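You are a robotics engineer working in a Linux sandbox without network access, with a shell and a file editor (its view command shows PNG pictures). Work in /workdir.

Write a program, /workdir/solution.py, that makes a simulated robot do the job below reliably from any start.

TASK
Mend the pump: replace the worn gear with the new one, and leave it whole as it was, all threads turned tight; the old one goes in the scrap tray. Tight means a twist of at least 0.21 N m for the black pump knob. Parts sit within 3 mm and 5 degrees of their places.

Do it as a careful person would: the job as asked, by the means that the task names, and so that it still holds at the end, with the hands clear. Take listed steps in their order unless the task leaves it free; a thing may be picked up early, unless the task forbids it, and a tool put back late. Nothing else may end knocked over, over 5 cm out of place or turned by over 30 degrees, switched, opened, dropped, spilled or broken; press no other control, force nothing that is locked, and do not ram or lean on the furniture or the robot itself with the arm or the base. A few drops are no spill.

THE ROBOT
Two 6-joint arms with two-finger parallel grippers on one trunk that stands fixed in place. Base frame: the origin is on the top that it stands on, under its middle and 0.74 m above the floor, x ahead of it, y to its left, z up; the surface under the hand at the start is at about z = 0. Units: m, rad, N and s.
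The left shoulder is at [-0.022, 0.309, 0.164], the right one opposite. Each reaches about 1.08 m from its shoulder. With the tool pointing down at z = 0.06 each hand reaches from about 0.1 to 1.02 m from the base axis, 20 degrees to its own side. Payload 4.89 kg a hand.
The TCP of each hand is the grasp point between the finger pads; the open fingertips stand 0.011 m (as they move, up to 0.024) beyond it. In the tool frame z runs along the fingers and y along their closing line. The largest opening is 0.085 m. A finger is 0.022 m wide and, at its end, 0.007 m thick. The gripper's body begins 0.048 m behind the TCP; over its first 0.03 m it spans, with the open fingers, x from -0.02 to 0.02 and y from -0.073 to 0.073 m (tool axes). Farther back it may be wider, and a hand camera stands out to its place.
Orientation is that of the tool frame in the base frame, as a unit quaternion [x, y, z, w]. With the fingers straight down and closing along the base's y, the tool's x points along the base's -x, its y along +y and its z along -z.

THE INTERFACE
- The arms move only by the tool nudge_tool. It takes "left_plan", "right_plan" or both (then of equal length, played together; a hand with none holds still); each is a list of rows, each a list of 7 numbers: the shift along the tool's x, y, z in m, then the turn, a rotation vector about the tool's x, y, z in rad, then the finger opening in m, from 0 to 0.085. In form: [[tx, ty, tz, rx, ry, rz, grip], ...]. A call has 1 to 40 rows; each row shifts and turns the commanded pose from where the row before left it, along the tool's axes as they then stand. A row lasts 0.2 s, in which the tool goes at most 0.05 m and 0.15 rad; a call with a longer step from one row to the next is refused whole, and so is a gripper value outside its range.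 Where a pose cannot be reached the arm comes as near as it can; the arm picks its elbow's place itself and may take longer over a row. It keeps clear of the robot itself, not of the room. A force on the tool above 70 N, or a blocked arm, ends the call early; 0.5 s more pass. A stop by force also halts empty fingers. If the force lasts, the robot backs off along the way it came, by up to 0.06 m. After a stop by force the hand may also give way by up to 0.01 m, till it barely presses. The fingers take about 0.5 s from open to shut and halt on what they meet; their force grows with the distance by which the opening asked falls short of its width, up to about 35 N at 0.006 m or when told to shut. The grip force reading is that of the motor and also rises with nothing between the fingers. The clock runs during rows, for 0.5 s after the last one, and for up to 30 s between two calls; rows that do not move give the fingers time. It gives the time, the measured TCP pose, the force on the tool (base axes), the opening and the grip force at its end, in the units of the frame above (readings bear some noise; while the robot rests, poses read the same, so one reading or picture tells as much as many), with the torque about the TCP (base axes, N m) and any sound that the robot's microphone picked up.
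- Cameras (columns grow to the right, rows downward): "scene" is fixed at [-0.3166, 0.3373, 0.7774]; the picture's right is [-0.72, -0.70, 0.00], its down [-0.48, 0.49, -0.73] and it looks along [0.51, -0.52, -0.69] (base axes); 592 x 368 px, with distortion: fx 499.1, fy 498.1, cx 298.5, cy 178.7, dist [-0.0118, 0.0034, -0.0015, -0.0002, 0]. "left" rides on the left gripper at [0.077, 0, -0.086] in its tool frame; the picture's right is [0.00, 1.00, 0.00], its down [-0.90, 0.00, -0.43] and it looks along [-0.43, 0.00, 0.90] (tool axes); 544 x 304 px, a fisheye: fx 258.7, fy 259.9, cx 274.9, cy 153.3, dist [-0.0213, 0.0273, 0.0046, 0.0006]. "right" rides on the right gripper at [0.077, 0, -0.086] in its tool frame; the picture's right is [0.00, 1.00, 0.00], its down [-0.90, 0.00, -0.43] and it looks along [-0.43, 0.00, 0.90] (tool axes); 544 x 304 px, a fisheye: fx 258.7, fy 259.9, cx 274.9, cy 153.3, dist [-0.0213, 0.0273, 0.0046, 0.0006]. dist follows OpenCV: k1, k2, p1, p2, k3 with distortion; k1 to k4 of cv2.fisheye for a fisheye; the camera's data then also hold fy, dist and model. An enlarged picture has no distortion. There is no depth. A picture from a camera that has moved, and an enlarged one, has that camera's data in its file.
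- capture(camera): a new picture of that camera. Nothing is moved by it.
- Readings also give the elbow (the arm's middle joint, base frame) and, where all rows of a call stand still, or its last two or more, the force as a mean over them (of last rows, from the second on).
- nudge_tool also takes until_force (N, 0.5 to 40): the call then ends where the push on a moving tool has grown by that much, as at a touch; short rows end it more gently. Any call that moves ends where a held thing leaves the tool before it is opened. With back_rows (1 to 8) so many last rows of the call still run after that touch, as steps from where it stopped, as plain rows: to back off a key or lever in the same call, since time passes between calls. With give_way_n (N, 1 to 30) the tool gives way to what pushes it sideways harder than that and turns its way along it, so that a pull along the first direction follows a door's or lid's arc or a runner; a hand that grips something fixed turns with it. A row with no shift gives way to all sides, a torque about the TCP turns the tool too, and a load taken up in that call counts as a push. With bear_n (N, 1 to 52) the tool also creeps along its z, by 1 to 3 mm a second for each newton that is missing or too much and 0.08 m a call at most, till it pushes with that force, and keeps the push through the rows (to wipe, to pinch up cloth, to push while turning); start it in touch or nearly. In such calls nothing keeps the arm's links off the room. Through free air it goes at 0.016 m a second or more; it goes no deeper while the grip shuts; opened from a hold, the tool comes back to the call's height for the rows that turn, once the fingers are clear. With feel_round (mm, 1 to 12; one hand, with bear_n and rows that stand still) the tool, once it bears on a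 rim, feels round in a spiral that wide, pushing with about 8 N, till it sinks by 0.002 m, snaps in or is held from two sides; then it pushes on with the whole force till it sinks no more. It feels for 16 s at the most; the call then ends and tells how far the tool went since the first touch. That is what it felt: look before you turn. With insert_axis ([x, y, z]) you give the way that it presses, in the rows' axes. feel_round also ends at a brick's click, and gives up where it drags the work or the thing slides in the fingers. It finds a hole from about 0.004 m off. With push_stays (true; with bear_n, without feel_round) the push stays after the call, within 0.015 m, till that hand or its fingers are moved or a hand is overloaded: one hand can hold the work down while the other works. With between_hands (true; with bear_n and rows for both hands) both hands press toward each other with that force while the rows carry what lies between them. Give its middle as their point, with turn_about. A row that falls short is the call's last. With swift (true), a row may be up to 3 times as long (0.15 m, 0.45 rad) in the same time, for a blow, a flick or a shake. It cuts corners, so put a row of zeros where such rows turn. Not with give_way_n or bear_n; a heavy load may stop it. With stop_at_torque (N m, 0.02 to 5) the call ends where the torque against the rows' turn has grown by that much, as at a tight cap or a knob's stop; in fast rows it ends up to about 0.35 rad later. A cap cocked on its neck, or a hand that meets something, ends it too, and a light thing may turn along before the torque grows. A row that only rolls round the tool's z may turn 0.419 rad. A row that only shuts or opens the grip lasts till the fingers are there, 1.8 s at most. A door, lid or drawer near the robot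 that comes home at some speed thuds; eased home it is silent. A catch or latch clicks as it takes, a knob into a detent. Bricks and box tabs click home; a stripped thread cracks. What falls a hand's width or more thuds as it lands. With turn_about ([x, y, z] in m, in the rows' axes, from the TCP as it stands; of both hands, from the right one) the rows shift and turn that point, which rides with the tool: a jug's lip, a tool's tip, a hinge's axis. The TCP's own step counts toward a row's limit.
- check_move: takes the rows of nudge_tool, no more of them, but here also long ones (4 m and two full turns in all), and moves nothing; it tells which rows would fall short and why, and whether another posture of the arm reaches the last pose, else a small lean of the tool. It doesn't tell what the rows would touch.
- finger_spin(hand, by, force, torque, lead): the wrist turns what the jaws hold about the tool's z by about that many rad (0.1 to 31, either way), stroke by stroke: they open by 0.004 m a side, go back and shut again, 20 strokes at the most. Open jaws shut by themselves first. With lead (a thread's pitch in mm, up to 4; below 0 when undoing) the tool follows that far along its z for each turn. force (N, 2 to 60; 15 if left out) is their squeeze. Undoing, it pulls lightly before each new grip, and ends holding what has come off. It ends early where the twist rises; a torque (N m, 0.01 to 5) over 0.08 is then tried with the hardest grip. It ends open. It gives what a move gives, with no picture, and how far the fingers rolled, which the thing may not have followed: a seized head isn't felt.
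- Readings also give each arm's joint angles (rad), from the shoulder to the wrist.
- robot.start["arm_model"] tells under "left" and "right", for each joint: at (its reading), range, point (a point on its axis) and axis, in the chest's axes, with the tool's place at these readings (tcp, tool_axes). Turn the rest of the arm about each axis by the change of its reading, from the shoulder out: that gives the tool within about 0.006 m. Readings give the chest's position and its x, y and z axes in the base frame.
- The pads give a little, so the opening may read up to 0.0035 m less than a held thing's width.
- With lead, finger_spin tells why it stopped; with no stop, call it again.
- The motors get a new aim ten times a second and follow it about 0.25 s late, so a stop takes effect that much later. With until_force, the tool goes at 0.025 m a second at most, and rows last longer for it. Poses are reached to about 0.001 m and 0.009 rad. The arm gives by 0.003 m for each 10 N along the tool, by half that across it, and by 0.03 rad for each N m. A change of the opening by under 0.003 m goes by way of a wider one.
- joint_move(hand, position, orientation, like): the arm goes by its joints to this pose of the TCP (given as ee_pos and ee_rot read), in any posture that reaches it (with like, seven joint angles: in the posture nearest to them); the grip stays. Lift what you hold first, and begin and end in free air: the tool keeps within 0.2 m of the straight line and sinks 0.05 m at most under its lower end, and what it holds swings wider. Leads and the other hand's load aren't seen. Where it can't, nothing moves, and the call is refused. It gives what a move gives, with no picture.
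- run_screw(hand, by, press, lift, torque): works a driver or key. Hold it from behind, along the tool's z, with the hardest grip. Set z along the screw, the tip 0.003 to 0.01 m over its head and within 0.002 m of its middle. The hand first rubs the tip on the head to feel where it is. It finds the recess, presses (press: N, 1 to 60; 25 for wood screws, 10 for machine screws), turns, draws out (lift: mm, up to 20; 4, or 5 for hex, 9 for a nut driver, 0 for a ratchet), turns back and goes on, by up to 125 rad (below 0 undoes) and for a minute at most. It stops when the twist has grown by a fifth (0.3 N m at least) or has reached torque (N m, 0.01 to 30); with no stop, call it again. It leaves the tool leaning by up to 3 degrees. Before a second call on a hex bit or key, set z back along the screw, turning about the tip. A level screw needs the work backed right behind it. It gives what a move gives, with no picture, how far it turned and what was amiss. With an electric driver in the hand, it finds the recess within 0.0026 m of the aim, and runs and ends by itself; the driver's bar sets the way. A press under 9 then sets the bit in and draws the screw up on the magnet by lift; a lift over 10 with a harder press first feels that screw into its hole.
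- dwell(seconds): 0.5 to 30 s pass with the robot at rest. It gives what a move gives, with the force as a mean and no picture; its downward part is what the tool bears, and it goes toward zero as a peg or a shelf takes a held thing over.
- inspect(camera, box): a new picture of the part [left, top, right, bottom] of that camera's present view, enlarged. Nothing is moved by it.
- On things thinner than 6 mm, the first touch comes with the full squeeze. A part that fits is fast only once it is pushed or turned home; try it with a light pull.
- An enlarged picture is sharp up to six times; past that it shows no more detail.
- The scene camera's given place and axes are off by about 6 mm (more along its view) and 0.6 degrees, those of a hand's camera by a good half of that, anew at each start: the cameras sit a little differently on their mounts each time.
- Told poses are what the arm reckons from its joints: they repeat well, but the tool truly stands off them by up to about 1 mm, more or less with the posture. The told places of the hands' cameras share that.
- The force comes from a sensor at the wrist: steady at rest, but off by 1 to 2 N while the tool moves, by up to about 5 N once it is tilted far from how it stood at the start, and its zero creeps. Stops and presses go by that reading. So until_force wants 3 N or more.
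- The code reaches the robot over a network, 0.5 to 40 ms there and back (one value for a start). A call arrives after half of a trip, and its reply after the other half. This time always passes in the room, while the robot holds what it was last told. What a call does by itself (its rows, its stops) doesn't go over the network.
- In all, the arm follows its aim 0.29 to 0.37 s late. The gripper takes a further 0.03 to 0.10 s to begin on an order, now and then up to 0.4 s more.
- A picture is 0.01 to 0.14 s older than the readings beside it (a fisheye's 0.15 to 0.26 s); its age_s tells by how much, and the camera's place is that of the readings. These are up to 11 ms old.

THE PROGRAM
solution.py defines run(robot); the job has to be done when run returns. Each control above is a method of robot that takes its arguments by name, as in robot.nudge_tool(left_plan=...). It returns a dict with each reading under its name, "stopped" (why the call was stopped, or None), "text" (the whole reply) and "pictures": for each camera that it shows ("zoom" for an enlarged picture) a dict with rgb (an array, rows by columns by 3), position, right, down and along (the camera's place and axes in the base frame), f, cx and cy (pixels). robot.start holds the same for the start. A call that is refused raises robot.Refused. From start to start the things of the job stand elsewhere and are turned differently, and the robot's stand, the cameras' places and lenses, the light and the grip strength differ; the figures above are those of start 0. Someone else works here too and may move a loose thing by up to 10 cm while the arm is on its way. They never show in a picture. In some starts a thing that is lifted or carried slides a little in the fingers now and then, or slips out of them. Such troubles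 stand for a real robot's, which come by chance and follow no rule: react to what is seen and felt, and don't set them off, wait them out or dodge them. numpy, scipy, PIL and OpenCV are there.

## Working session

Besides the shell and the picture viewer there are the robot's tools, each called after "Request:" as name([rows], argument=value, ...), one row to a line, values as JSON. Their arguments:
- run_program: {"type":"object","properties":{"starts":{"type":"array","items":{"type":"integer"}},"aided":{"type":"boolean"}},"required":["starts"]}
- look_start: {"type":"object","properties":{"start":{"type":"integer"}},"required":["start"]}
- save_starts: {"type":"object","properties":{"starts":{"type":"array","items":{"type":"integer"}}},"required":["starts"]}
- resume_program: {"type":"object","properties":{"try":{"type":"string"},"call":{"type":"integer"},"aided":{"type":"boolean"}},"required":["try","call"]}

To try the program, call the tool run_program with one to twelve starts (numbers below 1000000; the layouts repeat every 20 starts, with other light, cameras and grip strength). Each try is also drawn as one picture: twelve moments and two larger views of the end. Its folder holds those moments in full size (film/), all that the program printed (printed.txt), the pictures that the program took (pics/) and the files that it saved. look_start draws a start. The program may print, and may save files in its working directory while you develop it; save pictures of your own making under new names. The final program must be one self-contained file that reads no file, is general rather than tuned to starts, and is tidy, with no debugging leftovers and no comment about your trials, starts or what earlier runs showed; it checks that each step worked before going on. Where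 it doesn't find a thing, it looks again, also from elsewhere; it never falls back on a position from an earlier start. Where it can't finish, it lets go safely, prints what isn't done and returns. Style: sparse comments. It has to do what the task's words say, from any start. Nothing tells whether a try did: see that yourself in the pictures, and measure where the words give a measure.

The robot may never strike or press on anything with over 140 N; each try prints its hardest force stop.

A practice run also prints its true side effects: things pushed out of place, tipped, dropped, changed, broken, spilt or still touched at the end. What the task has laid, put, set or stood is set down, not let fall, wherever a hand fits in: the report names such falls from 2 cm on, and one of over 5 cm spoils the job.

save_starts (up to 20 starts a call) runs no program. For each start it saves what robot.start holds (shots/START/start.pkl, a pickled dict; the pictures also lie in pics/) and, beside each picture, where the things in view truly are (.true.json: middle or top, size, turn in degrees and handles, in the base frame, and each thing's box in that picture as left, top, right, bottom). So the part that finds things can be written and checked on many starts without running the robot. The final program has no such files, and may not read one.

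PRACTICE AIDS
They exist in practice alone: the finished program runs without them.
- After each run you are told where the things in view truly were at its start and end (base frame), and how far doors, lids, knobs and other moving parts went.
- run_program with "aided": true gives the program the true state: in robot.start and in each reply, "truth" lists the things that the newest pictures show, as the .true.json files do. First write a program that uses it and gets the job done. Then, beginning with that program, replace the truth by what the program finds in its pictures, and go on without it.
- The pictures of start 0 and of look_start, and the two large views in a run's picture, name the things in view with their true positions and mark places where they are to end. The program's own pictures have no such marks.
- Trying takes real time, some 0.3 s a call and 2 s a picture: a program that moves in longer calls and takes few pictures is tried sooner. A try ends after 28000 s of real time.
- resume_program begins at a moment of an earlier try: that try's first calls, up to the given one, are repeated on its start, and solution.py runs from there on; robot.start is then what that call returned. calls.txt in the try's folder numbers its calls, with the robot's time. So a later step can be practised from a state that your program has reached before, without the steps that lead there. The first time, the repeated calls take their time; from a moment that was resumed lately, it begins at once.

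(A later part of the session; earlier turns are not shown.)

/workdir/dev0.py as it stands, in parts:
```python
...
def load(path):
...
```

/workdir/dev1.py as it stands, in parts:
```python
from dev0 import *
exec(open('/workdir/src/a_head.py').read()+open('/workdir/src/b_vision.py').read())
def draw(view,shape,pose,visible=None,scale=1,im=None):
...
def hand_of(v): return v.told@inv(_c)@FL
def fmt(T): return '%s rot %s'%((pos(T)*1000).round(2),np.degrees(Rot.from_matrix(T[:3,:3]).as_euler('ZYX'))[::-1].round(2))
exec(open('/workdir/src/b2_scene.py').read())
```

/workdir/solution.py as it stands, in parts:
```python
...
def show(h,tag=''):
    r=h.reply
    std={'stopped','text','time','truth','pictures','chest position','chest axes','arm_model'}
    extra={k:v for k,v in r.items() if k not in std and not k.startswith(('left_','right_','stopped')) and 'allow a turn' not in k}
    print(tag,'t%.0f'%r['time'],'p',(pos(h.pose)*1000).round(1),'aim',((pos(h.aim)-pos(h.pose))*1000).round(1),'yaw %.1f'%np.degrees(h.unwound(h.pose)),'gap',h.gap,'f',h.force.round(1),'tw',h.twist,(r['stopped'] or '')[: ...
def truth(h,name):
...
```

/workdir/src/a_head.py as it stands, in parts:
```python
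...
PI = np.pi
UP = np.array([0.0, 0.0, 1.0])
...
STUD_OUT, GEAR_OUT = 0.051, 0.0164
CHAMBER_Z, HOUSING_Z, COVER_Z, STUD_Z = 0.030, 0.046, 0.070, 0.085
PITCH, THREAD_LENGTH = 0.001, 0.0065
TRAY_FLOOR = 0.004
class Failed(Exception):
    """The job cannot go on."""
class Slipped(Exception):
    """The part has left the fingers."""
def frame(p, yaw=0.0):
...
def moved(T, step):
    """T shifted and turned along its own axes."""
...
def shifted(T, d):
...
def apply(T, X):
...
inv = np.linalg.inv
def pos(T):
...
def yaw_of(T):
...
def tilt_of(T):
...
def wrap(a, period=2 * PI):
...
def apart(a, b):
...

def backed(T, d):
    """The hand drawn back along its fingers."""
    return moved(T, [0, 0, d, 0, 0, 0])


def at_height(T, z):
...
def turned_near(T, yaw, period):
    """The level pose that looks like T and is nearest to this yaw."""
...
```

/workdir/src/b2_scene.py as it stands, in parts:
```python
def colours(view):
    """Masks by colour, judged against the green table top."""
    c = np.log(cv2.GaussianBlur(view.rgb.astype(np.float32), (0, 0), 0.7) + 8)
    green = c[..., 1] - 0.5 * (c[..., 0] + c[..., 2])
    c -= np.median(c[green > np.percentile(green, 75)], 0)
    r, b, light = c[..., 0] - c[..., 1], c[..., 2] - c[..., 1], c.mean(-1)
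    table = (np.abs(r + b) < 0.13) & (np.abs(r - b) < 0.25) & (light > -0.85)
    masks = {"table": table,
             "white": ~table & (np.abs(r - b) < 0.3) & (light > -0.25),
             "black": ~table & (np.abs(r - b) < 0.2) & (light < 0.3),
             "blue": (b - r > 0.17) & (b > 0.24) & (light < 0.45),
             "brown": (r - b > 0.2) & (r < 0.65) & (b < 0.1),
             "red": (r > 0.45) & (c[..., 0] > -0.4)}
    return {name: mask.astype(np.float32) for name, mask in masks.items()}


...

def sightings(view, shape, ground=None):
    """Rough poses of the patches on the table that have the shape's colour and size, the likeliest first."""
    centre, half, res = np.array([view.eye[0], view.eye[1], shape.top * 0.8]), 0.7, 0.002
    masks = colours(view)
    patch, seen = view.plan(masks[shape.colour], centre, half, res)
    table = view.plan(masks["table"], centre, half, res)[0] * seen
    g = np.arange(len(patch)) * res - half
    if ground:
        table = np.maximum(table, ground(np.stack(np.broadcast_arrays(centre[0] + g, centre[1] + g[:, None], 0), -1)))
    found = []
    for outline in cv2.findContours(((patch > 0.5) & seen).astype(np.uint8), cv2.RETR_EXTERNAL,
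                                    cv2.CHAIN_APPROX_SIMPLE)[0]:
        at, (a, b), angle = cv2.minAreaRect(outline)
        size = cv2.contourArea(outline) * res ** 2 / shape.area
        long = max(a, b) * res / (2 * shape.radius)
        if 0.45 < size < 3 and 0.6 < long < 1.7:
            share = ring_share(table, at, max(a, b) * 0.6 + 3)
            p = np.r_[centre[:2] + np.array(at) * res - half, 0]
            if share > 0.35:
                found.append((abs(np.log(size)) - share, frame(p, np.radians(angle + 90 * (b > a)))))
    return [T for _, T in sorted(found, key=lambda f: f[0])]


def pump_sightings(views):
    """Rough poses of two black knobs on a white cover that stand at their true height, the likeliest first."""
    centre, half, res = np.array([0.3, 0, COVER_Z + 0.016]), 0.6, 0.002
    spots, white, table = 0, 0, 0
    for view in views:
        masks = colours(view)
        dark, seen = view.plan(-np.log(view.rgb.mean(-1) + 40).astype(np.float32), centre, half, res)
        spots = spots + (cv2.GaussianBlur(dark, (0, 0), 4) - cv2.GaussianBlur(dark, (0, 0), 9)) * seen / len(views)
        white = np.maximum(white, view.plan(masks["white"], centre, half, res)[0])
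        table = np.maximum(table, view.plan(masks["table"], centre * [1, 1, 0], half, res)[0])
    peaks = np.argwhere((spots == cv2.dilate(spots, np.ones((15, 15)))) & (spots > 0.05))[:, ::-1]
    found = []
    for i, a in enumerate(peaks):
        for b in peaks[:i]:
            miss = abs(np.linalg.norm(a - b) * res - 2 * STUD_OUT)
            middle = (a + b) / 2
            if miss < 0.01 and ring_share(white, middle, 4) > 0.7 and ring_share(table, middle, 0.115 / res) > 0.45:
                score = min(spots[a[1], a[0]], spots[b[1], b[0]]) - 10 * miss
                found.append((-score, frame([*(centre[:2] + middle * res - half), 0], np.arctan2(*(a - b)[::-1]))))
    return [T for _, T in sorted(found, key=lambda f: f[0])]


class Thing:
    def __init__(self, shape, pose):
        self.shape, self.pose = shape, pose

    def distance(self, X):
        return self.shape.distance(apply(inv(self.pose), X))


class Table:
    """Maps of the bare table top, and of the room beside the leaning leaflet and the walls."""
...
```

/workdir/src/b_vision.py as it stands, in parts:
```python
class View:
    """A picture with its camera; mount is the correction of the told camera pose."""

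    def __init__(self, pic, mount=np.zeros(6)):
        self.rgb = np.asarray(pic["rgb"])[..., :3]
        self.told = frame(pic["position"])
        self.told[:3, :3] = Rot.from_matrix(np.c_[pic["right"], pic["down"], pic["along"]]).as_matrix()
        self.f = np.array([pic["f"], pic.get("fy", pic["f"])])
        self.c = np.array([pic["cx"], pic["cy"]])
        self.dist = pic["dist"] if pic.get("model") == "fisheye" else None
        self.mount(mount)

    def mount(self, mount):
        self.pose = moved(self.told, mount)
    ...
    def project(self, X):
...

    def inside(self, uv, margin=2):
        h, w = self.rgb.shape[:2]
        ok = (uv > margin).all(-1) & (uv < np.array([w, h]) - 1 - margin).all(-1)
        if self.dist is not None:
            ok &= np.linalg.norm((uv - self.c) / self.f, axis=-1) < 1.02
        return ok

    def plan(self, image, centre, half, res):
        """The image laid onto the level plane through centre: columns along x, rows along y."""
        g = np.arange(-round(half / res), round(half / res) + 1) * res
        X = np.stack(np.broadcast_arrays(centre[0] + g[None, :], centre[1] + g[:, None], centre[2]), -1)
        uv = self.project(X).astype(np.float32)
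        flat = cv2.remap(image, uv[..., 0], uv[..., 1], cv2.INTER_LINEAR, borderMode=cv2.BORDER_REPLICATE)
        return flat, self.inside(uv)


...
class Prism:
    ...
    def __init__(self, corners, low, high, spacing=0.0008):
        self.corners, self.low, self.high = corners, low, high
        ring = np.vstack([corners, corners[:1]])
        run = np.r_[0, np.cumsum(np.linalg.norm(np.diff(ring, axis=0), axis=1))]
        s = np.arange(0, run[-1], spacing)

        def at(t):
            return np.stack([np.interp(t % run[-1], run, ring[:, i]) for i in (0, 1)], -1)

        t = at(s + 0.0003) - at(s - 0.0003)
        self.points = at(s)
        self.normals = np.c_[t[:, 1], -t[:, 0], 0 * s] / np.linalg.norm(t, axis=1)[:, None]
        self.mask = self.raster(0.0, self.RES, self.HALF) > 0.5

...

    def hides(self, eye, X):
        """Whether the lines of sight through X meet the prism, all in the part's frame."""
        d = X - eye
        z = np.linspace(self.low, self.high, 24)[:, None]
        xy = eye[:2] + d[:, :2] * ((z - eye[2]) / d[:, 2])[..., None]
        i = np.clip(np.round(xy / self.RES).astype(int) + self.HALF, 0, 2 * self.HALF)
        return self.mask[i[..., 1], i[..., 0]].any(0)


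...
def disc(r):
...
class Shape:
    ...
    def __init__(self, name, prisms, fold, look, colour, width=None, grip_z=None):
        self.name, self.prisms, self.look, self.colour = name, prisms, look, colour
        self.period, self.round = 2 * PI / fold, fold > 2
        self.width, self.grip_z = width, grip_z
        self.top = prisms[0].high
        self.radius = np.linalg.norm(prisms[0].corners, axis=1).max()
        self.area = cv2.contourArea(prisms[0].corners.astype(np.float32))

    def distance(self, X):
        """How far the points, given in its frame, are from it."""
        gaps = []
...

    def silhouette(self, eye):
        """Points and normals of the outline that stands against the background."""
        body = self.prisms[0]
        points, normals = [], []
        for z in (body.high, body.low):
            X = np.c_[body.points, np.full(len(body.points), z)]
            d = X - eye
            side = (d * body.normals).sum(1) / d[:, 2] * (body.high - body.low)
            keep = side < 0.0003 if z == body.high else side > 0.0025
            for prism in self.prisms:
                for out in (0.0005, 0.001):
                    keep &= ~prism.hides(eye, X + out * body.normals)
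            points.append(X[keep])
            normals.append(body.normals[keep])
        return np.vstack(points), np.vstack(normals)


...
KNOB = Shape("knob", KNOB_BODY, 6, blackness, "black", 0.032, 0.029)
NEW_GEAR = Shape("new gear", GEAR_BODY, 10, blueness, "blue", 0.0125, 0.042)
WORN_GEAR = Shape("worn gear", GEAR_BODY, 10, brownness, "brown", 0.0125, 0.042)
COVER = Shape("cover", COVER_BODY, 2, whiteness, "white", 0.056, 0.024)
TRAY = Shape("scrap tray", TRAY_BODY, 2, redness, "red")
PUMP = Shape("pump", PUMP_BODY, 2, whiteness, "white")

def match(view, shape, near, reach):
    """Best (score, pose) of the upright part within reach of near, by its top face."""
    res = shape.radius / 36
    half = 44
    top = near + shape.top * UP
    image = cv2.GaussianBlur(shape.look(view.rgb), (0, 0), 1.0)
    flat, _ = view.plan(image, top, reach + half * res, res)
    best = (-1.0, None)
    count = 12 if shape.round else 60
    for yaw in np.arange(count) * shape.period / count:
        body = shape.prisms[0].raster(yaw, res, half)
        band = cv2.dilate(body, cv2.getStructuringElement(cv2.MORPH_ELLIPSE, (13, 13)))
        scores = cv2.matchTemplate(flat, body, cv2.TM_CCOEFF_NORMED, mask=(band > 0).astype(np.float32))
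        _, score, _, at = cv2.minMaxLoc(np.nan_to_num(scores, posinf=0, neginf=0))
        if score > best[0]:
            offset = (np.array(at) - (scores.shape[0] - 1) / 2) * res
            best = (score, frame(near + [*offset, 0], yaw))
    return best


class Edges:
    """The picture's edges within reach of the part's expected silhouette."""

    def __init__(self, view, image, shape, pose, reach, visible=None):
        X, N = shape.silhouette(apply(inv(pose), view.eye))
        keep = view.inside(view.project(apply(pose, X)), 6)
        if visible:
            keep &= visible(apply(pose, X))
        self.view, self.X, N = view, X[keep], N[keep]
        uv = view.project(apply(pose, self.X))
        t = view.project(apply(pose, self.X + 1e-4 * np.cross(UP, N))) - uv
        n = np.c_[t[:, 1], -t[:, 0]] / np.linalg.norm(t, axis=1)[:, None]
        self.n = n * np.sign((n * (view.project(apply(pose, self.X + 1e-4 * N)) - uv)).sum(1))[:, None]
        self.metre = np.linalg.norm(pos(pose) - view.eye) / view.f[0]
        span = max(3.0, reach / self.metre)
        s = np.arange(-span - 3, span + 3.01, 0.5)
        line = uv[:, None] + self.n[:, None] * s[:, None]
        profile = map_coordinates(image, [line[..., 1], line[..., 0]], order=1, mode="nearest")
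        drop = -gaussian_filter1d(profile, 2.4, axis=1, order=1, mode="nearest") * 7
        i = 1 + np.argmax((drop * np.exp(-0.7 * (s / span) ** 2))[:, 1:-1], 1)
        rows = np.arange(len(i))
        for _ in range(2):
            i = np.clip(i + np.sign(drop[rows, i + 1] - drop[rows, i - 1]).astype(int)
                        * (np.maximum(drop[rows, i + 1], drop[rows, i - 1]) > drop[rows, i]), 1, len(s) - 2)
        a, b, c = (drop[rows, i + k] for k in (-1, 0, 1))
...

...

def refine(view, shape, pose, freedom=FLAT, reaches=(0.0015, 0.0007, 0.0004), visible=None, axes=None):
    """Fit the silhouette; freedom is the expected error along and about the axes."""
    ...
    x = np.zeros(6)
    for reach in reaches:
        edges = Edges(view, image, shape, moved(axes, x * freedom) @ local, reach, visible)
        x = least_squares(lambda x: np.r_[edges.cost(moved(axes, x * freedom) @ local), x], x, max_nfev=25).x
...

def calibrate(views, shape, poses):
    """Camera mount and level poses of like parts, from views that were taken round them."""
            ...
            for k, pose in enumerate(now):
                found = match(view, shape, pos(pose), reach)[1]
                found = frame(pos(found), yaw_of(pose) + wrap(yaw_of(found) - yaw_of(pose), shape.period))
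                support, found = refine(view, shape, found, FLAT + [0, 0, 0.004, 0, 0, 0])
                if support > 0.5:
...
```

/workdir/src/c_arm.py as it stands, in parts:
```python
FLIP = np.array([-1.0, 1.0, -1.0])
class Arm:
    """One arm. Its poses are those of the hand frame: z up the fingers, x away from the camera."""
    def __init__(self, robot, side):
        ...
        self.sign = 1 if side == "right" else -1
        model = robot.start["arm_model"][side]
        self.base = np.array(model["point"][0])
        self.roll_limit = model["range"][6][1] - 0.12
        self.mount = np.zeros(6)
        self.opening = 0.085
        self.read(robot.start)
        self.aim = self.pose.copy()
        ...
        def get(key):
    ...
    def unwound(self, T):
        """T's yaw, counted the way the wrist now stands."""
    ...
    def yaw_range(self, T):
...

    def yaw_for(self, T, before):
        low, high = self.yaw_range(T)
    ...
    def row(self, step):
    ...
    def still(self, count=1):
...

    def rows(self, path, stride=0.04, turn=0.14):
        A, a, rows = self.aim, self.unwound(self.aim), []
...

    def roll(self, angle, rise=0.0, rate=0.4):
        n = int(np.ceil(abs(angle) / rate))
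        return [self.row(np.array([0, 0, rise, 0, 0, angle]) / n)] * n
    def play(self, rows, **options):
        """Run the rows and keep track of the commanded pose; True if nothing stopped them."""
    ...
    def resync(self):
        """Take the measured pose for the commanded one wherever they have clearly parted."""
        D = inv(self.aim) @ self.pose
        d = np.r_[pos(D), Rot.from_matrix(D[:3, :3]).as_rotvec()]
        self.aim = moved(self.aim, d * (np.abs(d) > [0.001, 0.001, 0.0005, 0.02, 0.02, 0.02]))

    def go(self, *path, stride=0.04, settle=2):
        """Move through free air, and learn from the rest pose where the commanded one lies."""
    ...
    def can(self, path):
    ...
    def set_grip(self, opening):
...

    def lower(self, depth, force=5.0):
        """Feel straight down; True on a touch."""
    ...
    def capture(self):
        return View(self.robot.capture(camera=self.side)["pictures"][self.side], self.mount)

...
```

View /tmp/a.png

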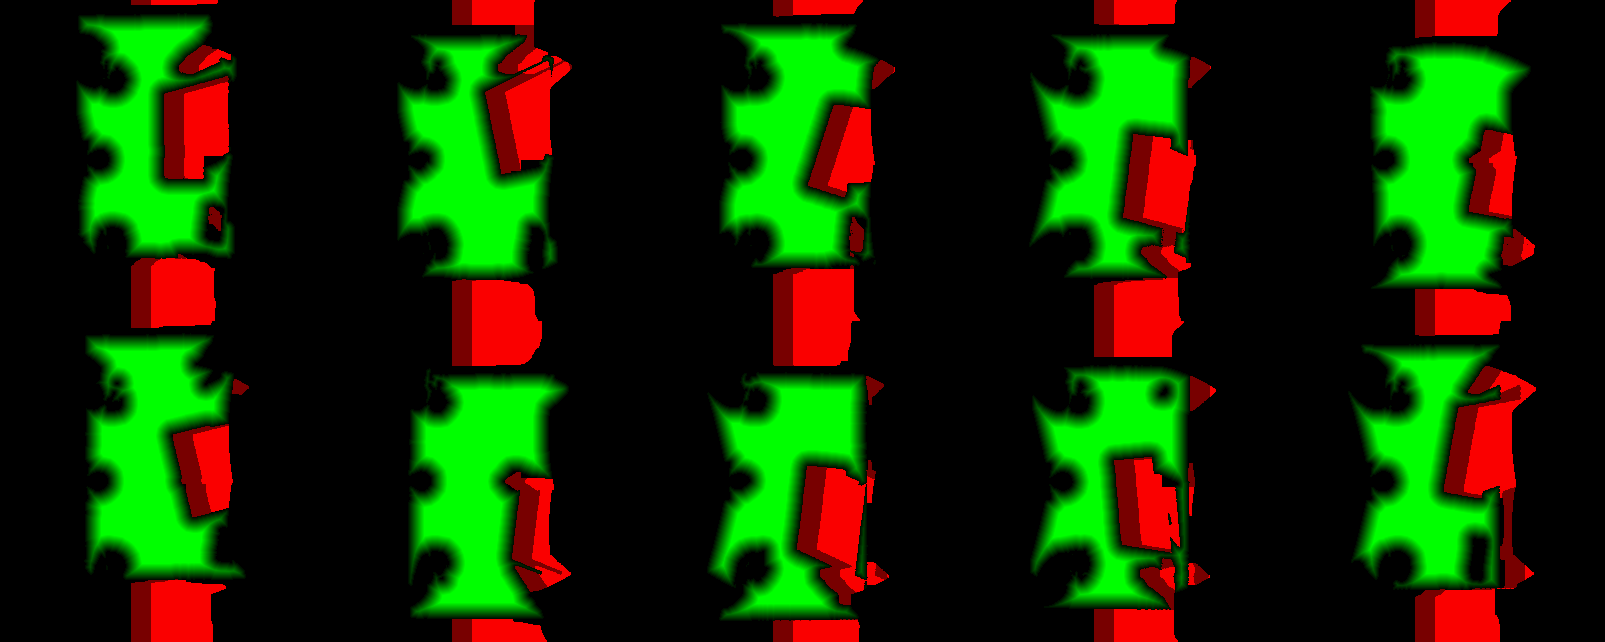

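```bash
cd /workdir && ls runs/008_start1/pics/*.png | xargs -n1 basename | tr '\n' ' '; python mont.py /tmp/a.png 6 0.55 $(ls runs/008_start1/pics/*_zoom.png | tail -19) runs/007_start1/pics/140_right.png runs/007_start1/pics/153_right.png runs/008_start1/pics/226_right.png; grep -n -m3 -A3 check_move runs/009_start14/calls.txt | cut -c1-400
```

```text
132_zoom.png 134_zoom.png 141_zoom.png 145_zoom.png 151_zoom.png 158_zoom.png 160_zoom.png 162_zoom.png 166_zoom.png 168_zoom.png 171_zoom.png 196_zoom.png 199_zoom.png 203_zoom.png 205_zoom.png 207_zoom.png 226_right.png 228_zoom.png 232_zoom.png 234_zoom.png 237_zoom.png 9:9 10.5 s check_move
10-10 14.2 s nudge_tool
11-11 14.2 s inspect
12:12 14.2 s check_move
13-13 16.0 s nudge_tool
14-14 16.1 s inspect
15:15 16.1 s check_move
16-16 19.5 s nudge_tool
17-17 19.5 s inspect
18-18 19.6 s check_move
```

View /tmp/a.png

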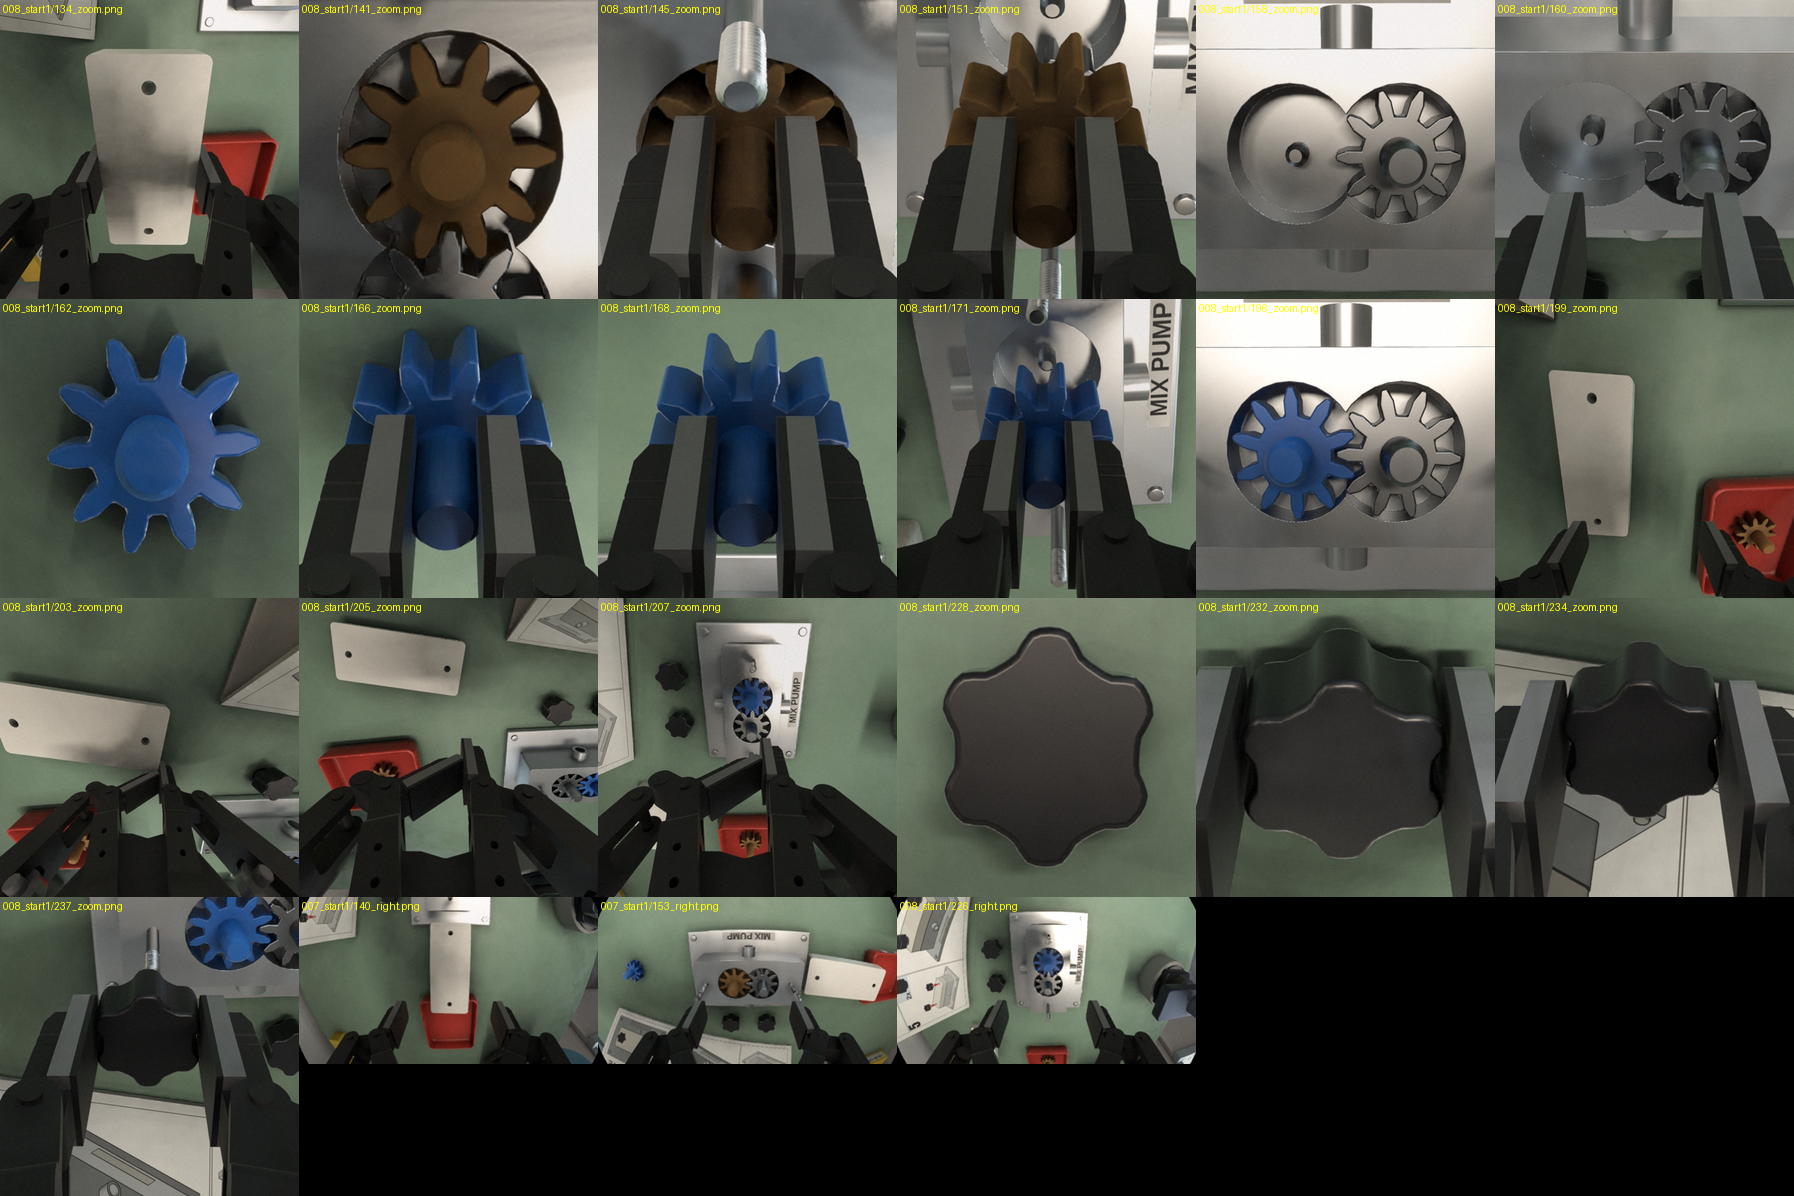

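```bash
cd /workdir && python - <<'E'
p='src/b_vision.py'; s=open(p).read()
s=s.replace('''    """A picture with its camera; mount is the correction of the told camera pose."""

    def __init__(self, pic, mount=np.zeros(6)):
        self.rgb = np.asarray(pic["rgb"])[..., :3]
''','''    """A picture from a hand's camera; mount is the correction of the told camera pose."""

    def __init__(self, pic, mount, hand, gap):
        self.rgb, self.hand, self.gap = np.asarray(pic["rgb"])[..., :3], hand, gap
''')
a=s.index('    def inside('); b=s.index('    def plan(')
s=s[:a]+'''    def sees(self, X, margin=2):
        """Whether the points are in the picture and their lines of sight pass the fingers."""
        uv = self.project(X)
        ok = (uv > margin).all(-1) & (uv < np.array(self.rgb.shape[1::-1]) - 1 - margin).all(-1)
        if self.dist is not None:
            ok &= np.linalg.norm((uv - self.c) / self.f, axis=-1) < 1.02
        eye = apply(inv(self.hand), self.eye)
        d = apply(inv(self.hand), X) - eye
        for x in (-0.012, 0.0, 0.012):
            t = (x - eye[0]) / np.maximum(d[..., 0], 1e-6)
            out, z = np.abs(eye[1] + t * d[..., 1]) - self.gap / 2, eye[2] + t * d[..., 2]
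            finger = (z > 1.8 * self.gap ** 2 - 0.026) & (out > -0.002) & (out < 0.012 + 0.6 * np.maximum(z + 0.01, 0))
            ok &= ~finger & (z < 0.04)
        return ok

'''+s[b:]
s=s.replace("return flat, self.inside(uv)","return flat, self.sees(X)")
a=s.index('        self.mask = self.raster'); b=s.index('    def hides')
s=s[:a]+'''        self.mask = np.zeros((2 * self.HALF + 1,) * 2, np.uint8)
        cv2.fillPoly(self.mask, [np.round((corners / self.RES + self.HALF) * 16).astype(np.int32)], 1, shift=4)

'''+s[b:]
s=s.replace('''    def silhouette(self, eye):''','''    def shadow(self, eye, yaw, res, half):
        """What it covers of the plane of its top face, seen from eye (counted from its foot)."""
        n, turn = 2 * half + 1, frame(0, yaw)[:2, :2]
        image = np.zeros((3 * n, 3 * n), np.uint8)
        for prism in self.prisms:
            for z in np.linspace(prism.low, prism.high, 10):
                xy = eye[:2] + (prism.corners @ turn.T - eye[:2]) * (eye[2] - self.top) / (eye[2] - z)
                cv2.fillPoly(image, [np.round(((xy / res + half) * 3 + 1) * 16).astype(np.int32)], 255, shift=4)
        return cv2.resize(image, (n, n), interpolation=cv2.INTER_AREA).astype(np.float32) / 255

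    def silhouette(self, eye):''')
s=s.replace('''        self.area = cv2.contourArea(prisms[0].corners.astype(np.float32))
''','''        self.area = cv2.contourArea(prisms[0].corners.astype(np.float32))
        rim = disc(self.radius)[::4] if self.round else prisms[0].points[::12]
        self.foot = np.c_[np.vstack([rim, [0, 0]]), np.zeros(len(rim) + 1)]
''')
a=s.index('def match('); b=s.index('class Edges')
s=s[:a]+'''def match(view, shape, near, reach):
    """Best (score, pose) of the upright part within reach of near."""
    res, half = shape.radius / 36, 64
    image = cv2.GaussianBlur(shape.look(view.rgb), (0, 0), 1.0)
    flat, seen = view.plan(image, near + shape.top * UP, reach + half * res, res)
    flat[~seen] = np.median(flat)
    best = (-1.0, frame(near))
    count = 12 if shape.round else 60
    for yaw in np.arange(count) * shape.period / count:
        body = shape.shadow(view.eye - near, yaw, res, half)
        band = cv2.dilate(body, cv2.getStructuringElement(cv2.MORPH_ELLIPSE, (13, 13)))
        scores = cv2.matchTemplate(flat, body, cv2.TM_CCOEFF_NORMED, mask=(band > 0).astype(np.float32))
        _, score, _, at = cv2.minMaxLoc(np.where(np.abs(scores) <= 1, scores, 0))
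        if score > best[0]:
            offset = (np.array(at) - (scores.shape[0] - 1) / 2) * res
            best = (score, frame(near + [*offset, 0], yaw))
    return best


'''+s[b:]
s=s.replace('''pose, reach, visible=None):''','''pose, reach):''').replace('''        keep = view.inside(view.project(apply(pose, X)), 6)
        if visible:
            keep &= visible(apply(pose, X))
''','''        keep = view.sees(apply(pose, X), 6)
''').replace(", visible=None, axes=None",", axes=None").replace("reach, visible)","reach)")
s=s.replace('''                found = match(view, shape, pos(pose), reach)[1]
                found = frame(pos(found), yaw_of(pose) + wrap(yaw_of(found) - yaw_of(pose), shape.period))
''','''                found = turned_near(match(view, shape, pos(pose), reach)[1], yaw_of(pose), shape.period)
''')
open(p,'w').write(s)

p='src/b2_scene.py'; s=open(p).read()
s=s.replace("(b > 0.24) & (light < 0.45)","(b > 0.24) & (light < 0.45) & (light > -0.9)")
s=s.replace('''class Thing:
    def __init__(self, shape, pose):
        self.shape, self.pose = shape, pose
''','''class Thing:
    """Something on the table; home is the place that it has in the whole pump."""

    def __init__(self, shape, pose, home=None):
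        self.shape, self.pose, self.home = shape, pose, home
''')
open(p,'w').write(s)

p='src/c_arm.py'; s=open(p).read()
s=s.replace('''        self.mount = np.zeros(6)
        self.opening = 0.085
''','''        self.lens, self.mount = robot.start["pictures"][side], np.zeros(6)
        self.opening, self.load, self.offset = 0.085, None, None
''')
a=s.index('    def rows('); b=s.index('    def roll(')
s=s[:a]+'''    def poses(self, path, stride, turn):
        """The steps from the commanded pose through the path."""
        A, a = self.aim, self.unwound(self.aim)
        for B in path:
            b = self.yaw_for(B, a)
            lean_a, lean_b = (Rot.from_matrix((frame(0, -y) @ T)[:3, :3]).as_rotvec() for T, y in ((A, a), (B, b)))
            n = int(max(1, np.ceil(np.linalg.norm(pos(B) - pos(A)) / stride),
                        np.ceil((abs(b - a) + np.linalg.norm(lean_b - lean_a)) / turn)))
            for t in np.arange(1, n + 1) / n:
                yield moved(frame(pos(A) + t * (pos(B) - pos(A)), a + t * (b - a)),
                            np.r_[0, 0, 0, lean_a + t * (lean_b - lean_a)])
            A, a = B, b

    def rows(self, path, stride=0.04, turn=0.14):
        poses = [self.aim, *self.poses(path, stride, turn)]
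        return [self.row(step_between(A, B)) for A, B in zip(poses, poses[1:])]

'''+s[b:]
s=s.replace("n = int(np.ceil(abs(angle) / rate))","n = int(abs(angle) / rate) + 1")
s=s.replace('''        D = inv(self.aim) @ self.pose
        d = np.r_[pos(D), Rot.from_matrix(D[:3, :3]).as_rotvec()]
''','''        d = step_between(self.aim, self.pose)
''')
a=s.index('    def lower(')
s=s[:a]+'''    def holds(self, shape):
        return -0.005 < self.gap - shape.width < 0.003

    def feel(self, goal, force):
        """Move slowly to the goal; True if it touched something on the way."""
        return not self.play(self.rows([goal], 0.005), until_force=force)

    def view(self, picture):
        return View(picture, self.mount, self.pose, self.gap)

    def capture(self):
        return self.view(self.robot.capture(camera=self.side)["pictures"][self.side])

    def zoom(self, centre, radius):
        """Enlarged picture of a ball."""
        v = apply(inv(self.pose), centre) * FLIP - [0.077, 0, -0.086]
        x, y, z = v[1], v @ [-0.902, 0, -0.431], v @ [-0.431, 0, 0.902]
        r = np.hypot(x, y) + 1e-9
        size = np.array(np.shape(self.lens["rgb"])[1::-1])
        middle = self.lens["f"] * np.arctan2(r, z) / r * np.array([x, y]) + [self.lens["cx"], self.lens["cy"]]
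        middle = np.clip(middle, 0, size)
        half = max(self.lens["f"] * radius / np.linalg.norm(v), 30)
        box = np.r_[np.maximum(middle - half, 0), np.minimum(middle + half, size)]
        return self.view(self.robot.inspect(camera=self.side, box=[int(b) for b in box])["pictures"]["zoom"])


'''
s=s.replace('''    def yaw_for(''','''    def may_reach(self, T):
        """A quick test of the wrist's travel."""
        low, high = self.yaw_range(T)
        return abs(wrap(yaw_of(T) - (low + high) / 2)) < self.roll_limit + 0.01

    def yaw_for(''')
open(p,'w').write(s)
p='src/a_head.py'; s=open(p).read()
s=s.replace('''def backed(''','''def step_between(A, B):
    D = inv(A) @ B
    return np.r_[pos(D), Rot.from_matrix(D[:3, :3]).as_rotvec()]


def backed(''')
open(p,'w').write(s)
E
cat > src/d_bench.py <<'E'
HOVER, LEANS = 0.06, (0.3, 0.5, 0.7)
IN_HAND = np.array([0.003, 0.001, 0.004, 0.01, 0.06, 0.03])


def hand_points(opening):
    """Points on the fingers, the palm and the camera."""
    w = opening / 2
    side = [(0.011, w, -0.024), (0.011, w + 0.008, -0.024), (0.011, w + 0.012, 0.0), (0.014, w + 0.025, 0.02),
            (0.02, w + 0.035, 0.035), (0.02, 0.073, 0.048), (0.04, 0.06, 0.09)]
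    return np.array([(a * x, b * y, z) for x, y, z in side for a in (-1, 0, 1) for b in (-1, 1)]
                    + [(x, y, 0.07) for x in (-0.105, -0.08, -0.05) for y in (-0.04, 0, 0.04)])


def grip_on(shape, place, yaw, lean=0.0):
    pivot = frame(pos(place) + (shape.grip_z - 0.016 + 0.006 * lean) * UP, yaw)
    return backed(moved(pivot, [0, 0, 0, 0, lean, 0]), 0.016)


class Bench:
    """The two arms among the things on the table: finding, reaching, taking and setting down."""

    def __init__(self, robot):
        self.arms = [Arm(robot, side) for side in ("right", "left")]
        self.main, self.helper = self.arms
        self.table, self.things = None, []

    def room(self, arm, T):
        """How far the hand and the wrist would be from the leaflet and the walls."""
        if self.table is None:
            return 1.0 if T[2, 3] > 0.3 else 0.0
        wrist = apply(T, 0.242 * UP)
        back = (arm.base - wrist) * [1, 1, 0] / apart(arm.base, wrist)
        links = np.array([wrist + a * back + b * arm.sign * np.cross(UP, back) - 0.06 * UP
                          for a, b in ((0, 0), (0.1, 0), (0.1, -0.13), (0.2, -0.13))])
        return min(self.table.room(apply(T, hand_points(arm.opening))).min(), self.table.room(links).min() - 0.05)

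    def clearance(self, arm, T, opening, but=None):
        X = apply(T, hand_points(opening))
        if arm.load:
            X = np.vstack([X, apply(T @ arm.offset, arm.load.shape.foot)])
        return min([self.room(arm, T) - 0.01]
                   + [thing.distance(X).min() for thing in self.things if thing not in (but, arm.load)])

    def route(self, arm, goal, *then):
        """The lowest way up, over and down to the goal that is clear and that the arm can go, or None."""
        wrist = apply((goal, *then)[-1], 0.242 * UP)
        if not arm.may_reach(goal) or min(apart(wrist, other.base) for other in self.arms) < 0.19:
            return None
        refusals = 0
        for height, detour in ((0.0, 0), (0.115, 0), (0.155, 0), (0.155, 1), (0.36, 0), (0.36, 1)):
            first, last = (at_height(T, max(height, T[2, 3])) for T in (arm.aim, goal))
            via = frame([0.27, -0.1 * arm.sign, max(first[2, 3], last[2, 3])], arm.sign)
            path = [first] + [via] * detour + [last, goal]
            if height == 0 and min(first[2, 3], last[2, 3]) < 0.08 + 0.03 * bool(arm.load):
                continue
            over = list(arm.poses(path[:-1], 0.02, 0.2))[len(list(arm.poses(path[:1], 0.02, 0.2))):]
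            if min(self.clearance(arm, T, arm.opening) for T in over) < 0.012:
                continue
            if self.table and min(self.room(arm, T) for T in (goal, *then)) < 0.012:
                return None
            if refusals > detour:
                continue
            if arm.can(path + list(then)):
                return path
            refusals += 1
        return None

    def reach(self, arm, goal, *then):
        """Go to the goal if the arm can, and can go on from there."""
        self.make_way(arm)
        path = self.route(arm, goal, *then)
        if path is None:
            return False
        arrived = arm.go(*path)
        self.check_hold(arm)
        if not arrived:
            raise Failed(f"the {arm.side} arm was stopped on its way")
        return True

    def travel(self, arm, goal, *then):
        if not self.reach(arm, goal, *then):
            raise Failed(f"the {arm.side} arm has no clear way")

    def make_way(self, arm):
        other = self.helper if arm is self.main else self.main
        rest = frame([0.33, -0.3 * other.sign, 0.6])
        if apart(pos(other.aim), pos(rest)) > 0.02 or other.aim[2, 3] < 0.58:
            other.go(at_height(other.aim, max(0.36, other.aim[2, 3])), frame([0.33, -0.24 * other.sign, 0.42]), rest)

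    def overviews(self):
        """Pictures of the whole table, from one lookout after another."""
        for y, lean in ((0.24, 0.28), (0.03, 0.45)):
            for arm in (self.main, self.helper):
                arm.opening = arm.opening if arm.load else 0.085
                if self.reach(arm, moved(frame([0.33, -y * arm.sign, 0.42]), [0, 0, 0, 0, lean, 0])):
                    yield arm.capture()

    def whereabouts(self, part):
        """Where the part may stand: where it was left, then wherever the overviews show its like."""
        last = part.pose
        yield last
        others = [thing for thing in self.things if thing is not part]
        for view in self.overviews():
            found = [T for T in sightings(view, part.shape)
                     if all(thing.distance(pos(T)) > 0.005 for thing in others)]
            for T in sorted(found, key=lambda T: apart(pos(T), pos(last)))[:2]:
                yield turned_near(T, yaw_of(last), part.shape.period)
        part.pose = last

    def look(self, arm, part, reach=0.02):
        """Find the upright part close to where it is thought to be."""
        shape = part.shape
        view = arm.zoom(apply(part.pose, shape.top * UP), shape.radius + reach)
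        score, pose = match(view, shape, pos(part.pose), reach)
        support, pose = refine(view, shape, pose)
        if score < 0.6 or support < 0.5:
            return False
        part.pose = turned_near(pose, yaw_of(part.pose), shape.period)
        return True

    def grips(self, arm, part, leans, but):
        """The (yaw, lean) of the grips that leave room for the hand, the handiest first."""
        shape, now, options = part.shape, yaw_of(arm.aim), []
        outward = np.arctan2(*(pos(part.pose) - arm.base)[1::-1])
        yaws = outward + np.arange(12) * PI / 6 if shape.round else yaw_of(part.pose) + np.array([0, PI])
        for lean in leans:
            for yaw in yaws:
                gap = self.clearance(arm, grip_on(shape, part.pose, yaw, lean), shape.width + 0.02, but)
                turn = abs(wrap(yaw - (outward if lean else now if shape.round else yaw_of(part.pose))))
                if gap > 0.002:
                    options.append((lean + 0.15 * turn + 60 * max(0, 0.015 - gap), yaw, lean))
        return [option[1:] for option in sorted(options)]

    def hover_over(self, part, ways):
        for arm, leans in ways:
            arm.opening = min(part.shape.width + 0.02, 0.085)
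            for yaw, lean in self.grips(arm, part, leans, part):
                grip = grip_on(part.shape, part.pose, yaw, lean)
                if self.reach(arm, backed(grip, HOVER), grip):
                    return arm, yaw, lean
        return None

    def take(self, part, ways):
        """Pick the part off the table in the first of the ways (arm, leans) that serves; returns the arm."""
        for part.pose in self.whereabouts(part):
            for _ in range(3):
                before, plan = part.pose, self.hover_over(part, ways)
                if plan is None or not self.look(plan[0], part):
                    break
                arm, yaw, lean = plan
                turn = 0.0 if part.shape.round else wrap(yaw_of(part.pose) - yaw_of(before))
                if apart(pos(before), pos(part.pose)) > 0.012 or abs(turn) > 0.15:
                    continue
                if self.grasp(arm, part, grip_on(part.shape, part.pose, yaw + turn, lean)):
                    self.lift(arm, 0.0)
                    return arm
        raise Failed(f"the {part.shape.name} was not found upright and within reach")

    def grasp(self, arm, part, grip):
        """Come down on the part from the hover and shut the fingers."""
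        arm.go(backed(grip, 0.04), settle=1)
        if not arm.feel(grip, 7) and arm.go(grip):
            arm.set_grip(0)
            if arm.holds(part.shape):
                arm.load, arm.offset = part, inv(arm.pose) @ part.pose
                arm.offset[1, 3] = 0
                return True
            arm.set_grip(part.shape.width + 0.02)
        arm.go(backed(grip, HOVER))
        return False

    def lift(self, arm, guided, force=12):
        """Lift the load, by feel as long as the pump guides it; False if it sticks."""
        start = arm.aim
        if guided and arm.feel(shifted(start, guided * UP), force):
            self.check_hold(arm)
            arm.go(start, stride=0.01)
            return False
        arm.go(shifted(start, max(guided + 0.005, 0.03) * UP), stride=0.02)
        self.check_hold(arm)
        return True

    def check_hold(self, arm):
        if arm.load and not arm.holds(arm.load.shape):
            arm.play(arm.still(2))
            if not arm.holds(arm.load.shape):
                part, arm.load = arm.load, None
                part.pose = frame(pos(arm.pose @ arm.offset) * [1, 1, 0], yaw_of(arm.pose @ arm.offset))
                raise Slipped(part)

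    def look_at_load(self, arm):
        """Measure how the load sits in the fingers."""
        shape, pose = arm.load.shape, arm.pose @ arm.offset
        view = arm.zoom(apply(pose, (shape.top - 0.004) * UP), shape.radius + 0.012)
        fits = [refine(view, shape, shifted(pose, -sag * UP), IN_HAND, (0.004, 0.002, 0.0007, 0.0004),
                       backed(arm.pose, -0.012)) for sag in (0.0, 0.005, 0.01)]
        support, pose = max(fits, key=lambda fit: fit[0] + 0.1 * (fit is fits[0]))
        if support < 0.55:
            return False
        arm.offset = inv(arm.pose) @ pose
        return True

    def release(self, arm):
        part, arm.load = arm.load, None
        arm.set_grip(part.shape.width + 0.014)
        arm.go(backed(arm.aim, HOVER), stride=0.02)

    def set_down(self, arm, places, but=None):
        """Stand the load on the first of the places that it can be brought to and where it meets the ground."""
        part = arm.load
        for place in places:
            T = place @ inv(arm.offset)
            if self.clearance(arm, T, part.shape.width + 0.02, but) < 0.01:
                continue
            if not self.reach(arm, shifted(T, 0.045 * UP), T):
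                continue
            touched = arm.feel(shifted(T, -0.008 * UP), 4.5)
            self.check_hold(arm)
            if touched and arm.pose[2, 3] < T[2, 3] + 0.012:
                part.pose = place
                self.release(arm)
                return True
            arm.go(shifted(T, 0.045 * UP))
        return False

    def free_places(self, arm, near):
        """Poses for the load on the bare table, within easy reach of the main arm, the best first."""
        part, held = arm.load, yaw_of(arm.aim @ arm.offset)
        P = np.array([[x, y, 0] for x in np.arange(0.12, 0.6, 0.015) for y in np.arange(-0.6, 0.6, 0.015)])
        spans = np.array([np.linalg.norm((P - one.base)[:, :2], axis=1) for one in (self.main, self.helper, arm)])
        P = P[(spans.min(0) > 0.29) & (spans[[0, 2]].max(0) < 0.72) & (np.linalg.norm(P, axis=1) > 0.18)]
        options = []
        for turn in np.arange(-3, 5) * PI / 4:
            X = P[:, None] + apply(frame(0, held + turn), part.shape.foot)
            margin = np.min([self.table.margin(X), self.table.room(X + 0.1 * UP) - 0.05]
                            + [thing.distance(X) for thing in self.things if thing is not part], (0, 2))
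            cost = np.linalg.norm(P - near, axis=1) + 0.02 * abs(turn) + 5 * np.maximum(0.05 - margin, 0)
            options += [(c, tuple(p), turn) for c, p, m in zip(cost, P, margin) if m > 0.015]
        tried = []
        for _, p, turn in sorted(options):
            if len(tried) < 80 and all(turn != t or apart(p, q) > 0.04 for q, t in tried):
                tried.append((p, turn))
                yield frame(p, held + turn)

    def set_aside(self, arm, near):
        part = arm.load
        self.look_at_load(arm)
        if not self.set_down(arm, self.free_places(arm, near)):
            raise Failed(f"there is no free place for the {part.shape.name}")
        self.look(arm, part)


E
cat > src/e_job.py <<'E'
TIGHT, TIGHT_ENOUGH = 0.42, 0.28


class Job(Bench):
    def __init__(self, robot):
        super().__init__(robot)
        self.todo = [("find the pump, the new gear and the tray", self.survey),
                     ("take off the first knob", lambda: self.remove_knob(self.knobs[0])),
                     ("take off the second knob", lambda: self.remove_knob(self.knobs[1])),
                     ("take off the cover", self.remove_cover),
                     ("put the worn gear in the tray", self.scrap_gear),
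                     ("fit the new gear", self.fit_gear),
                     ("fit the cover", self.fit_cover),
                     ("fit and tighten the first knob", lambda: self.fit_knob(self.knobs[0])),
                     ("fit and tighten the second knob", lambda: self.fit_knob(self.knobs[1])),
                     ("check the result", self.check_result)]

    def work(self):
        slips = 0
        while self.todo:
            try:
                self.todo[0][1]()
                self.todo.pop(0)
            except Slipped as slip:
                slips += 1
                if slips > 8:
                    raise Failed("the parts keep slipping from the fingers")
                self.after_slip(slip.args[0])

    def after_slip(self, part):
        for arm in self.arms:
            if arm.aim[2, 3] < 0.3:
                arm.go(shifted(arm.aim, 0.04 * UP))
                arm.set_grip(0.085)
                arm.capture()

    def withdraw(self):
        for arm in self.arms:
            if arm.load:
                self.set_aside(arm, pos(arm.aim) * [1, 1, 0])
            elif arm.opening == 0:
                arm.set_grip(min(arm.gap + 0.012, 0.085))
            arm.go(at_height(arm.aim, max(arm.aim[2, 3], 0.36)))

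    def survey(self):
        for arm in self.arms:
            arm.go(at_height(arm.aim, 0.42), settle=0)
        views = []
        for view in self.overviews():
            views.append(view)
            pumps = pump_sightings(views)[:3] if len(views) > 1 else []
            if not pumps:
                continue
            tray, gear = (self.best_sighting(views, shape) for shape in (TRAY, NEW_GEAR))
            if tray is None or gear is None:
                continue
            self.tray, self.new_gear = Thing(TRAY, tray), Thing(NEW_GEAR, gear)
            for pose in pumps:
                self.pump = Thing(PUMP, pose)
                self.things = [self.pump, self.tray, self.new_gear]
                self.table = Table(views, self.things)
                if self.measure_pump():
                    return
        raise Failed("the pump, the tray or the new gear was not found")

    @staticmethod
    def best_sighting(views, shape):
        found = [(rank + apart(pos(T), view.eye), T) for view in views
                 for rank, T in enumerate(sightings(view, shape))]
        return min(found, key=lambda f: f[0], default=(0, None))[1]

    def serves_pump(self, arm):
        """Whether the arm can turn its hand through the wrist's whole travel on both knobs."""
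        for end in (-1, 1):
            p = apply(self.pump.pose, np.array([end * STUD_OUT, 0, COVER_Z + KNOB.grip_z]))
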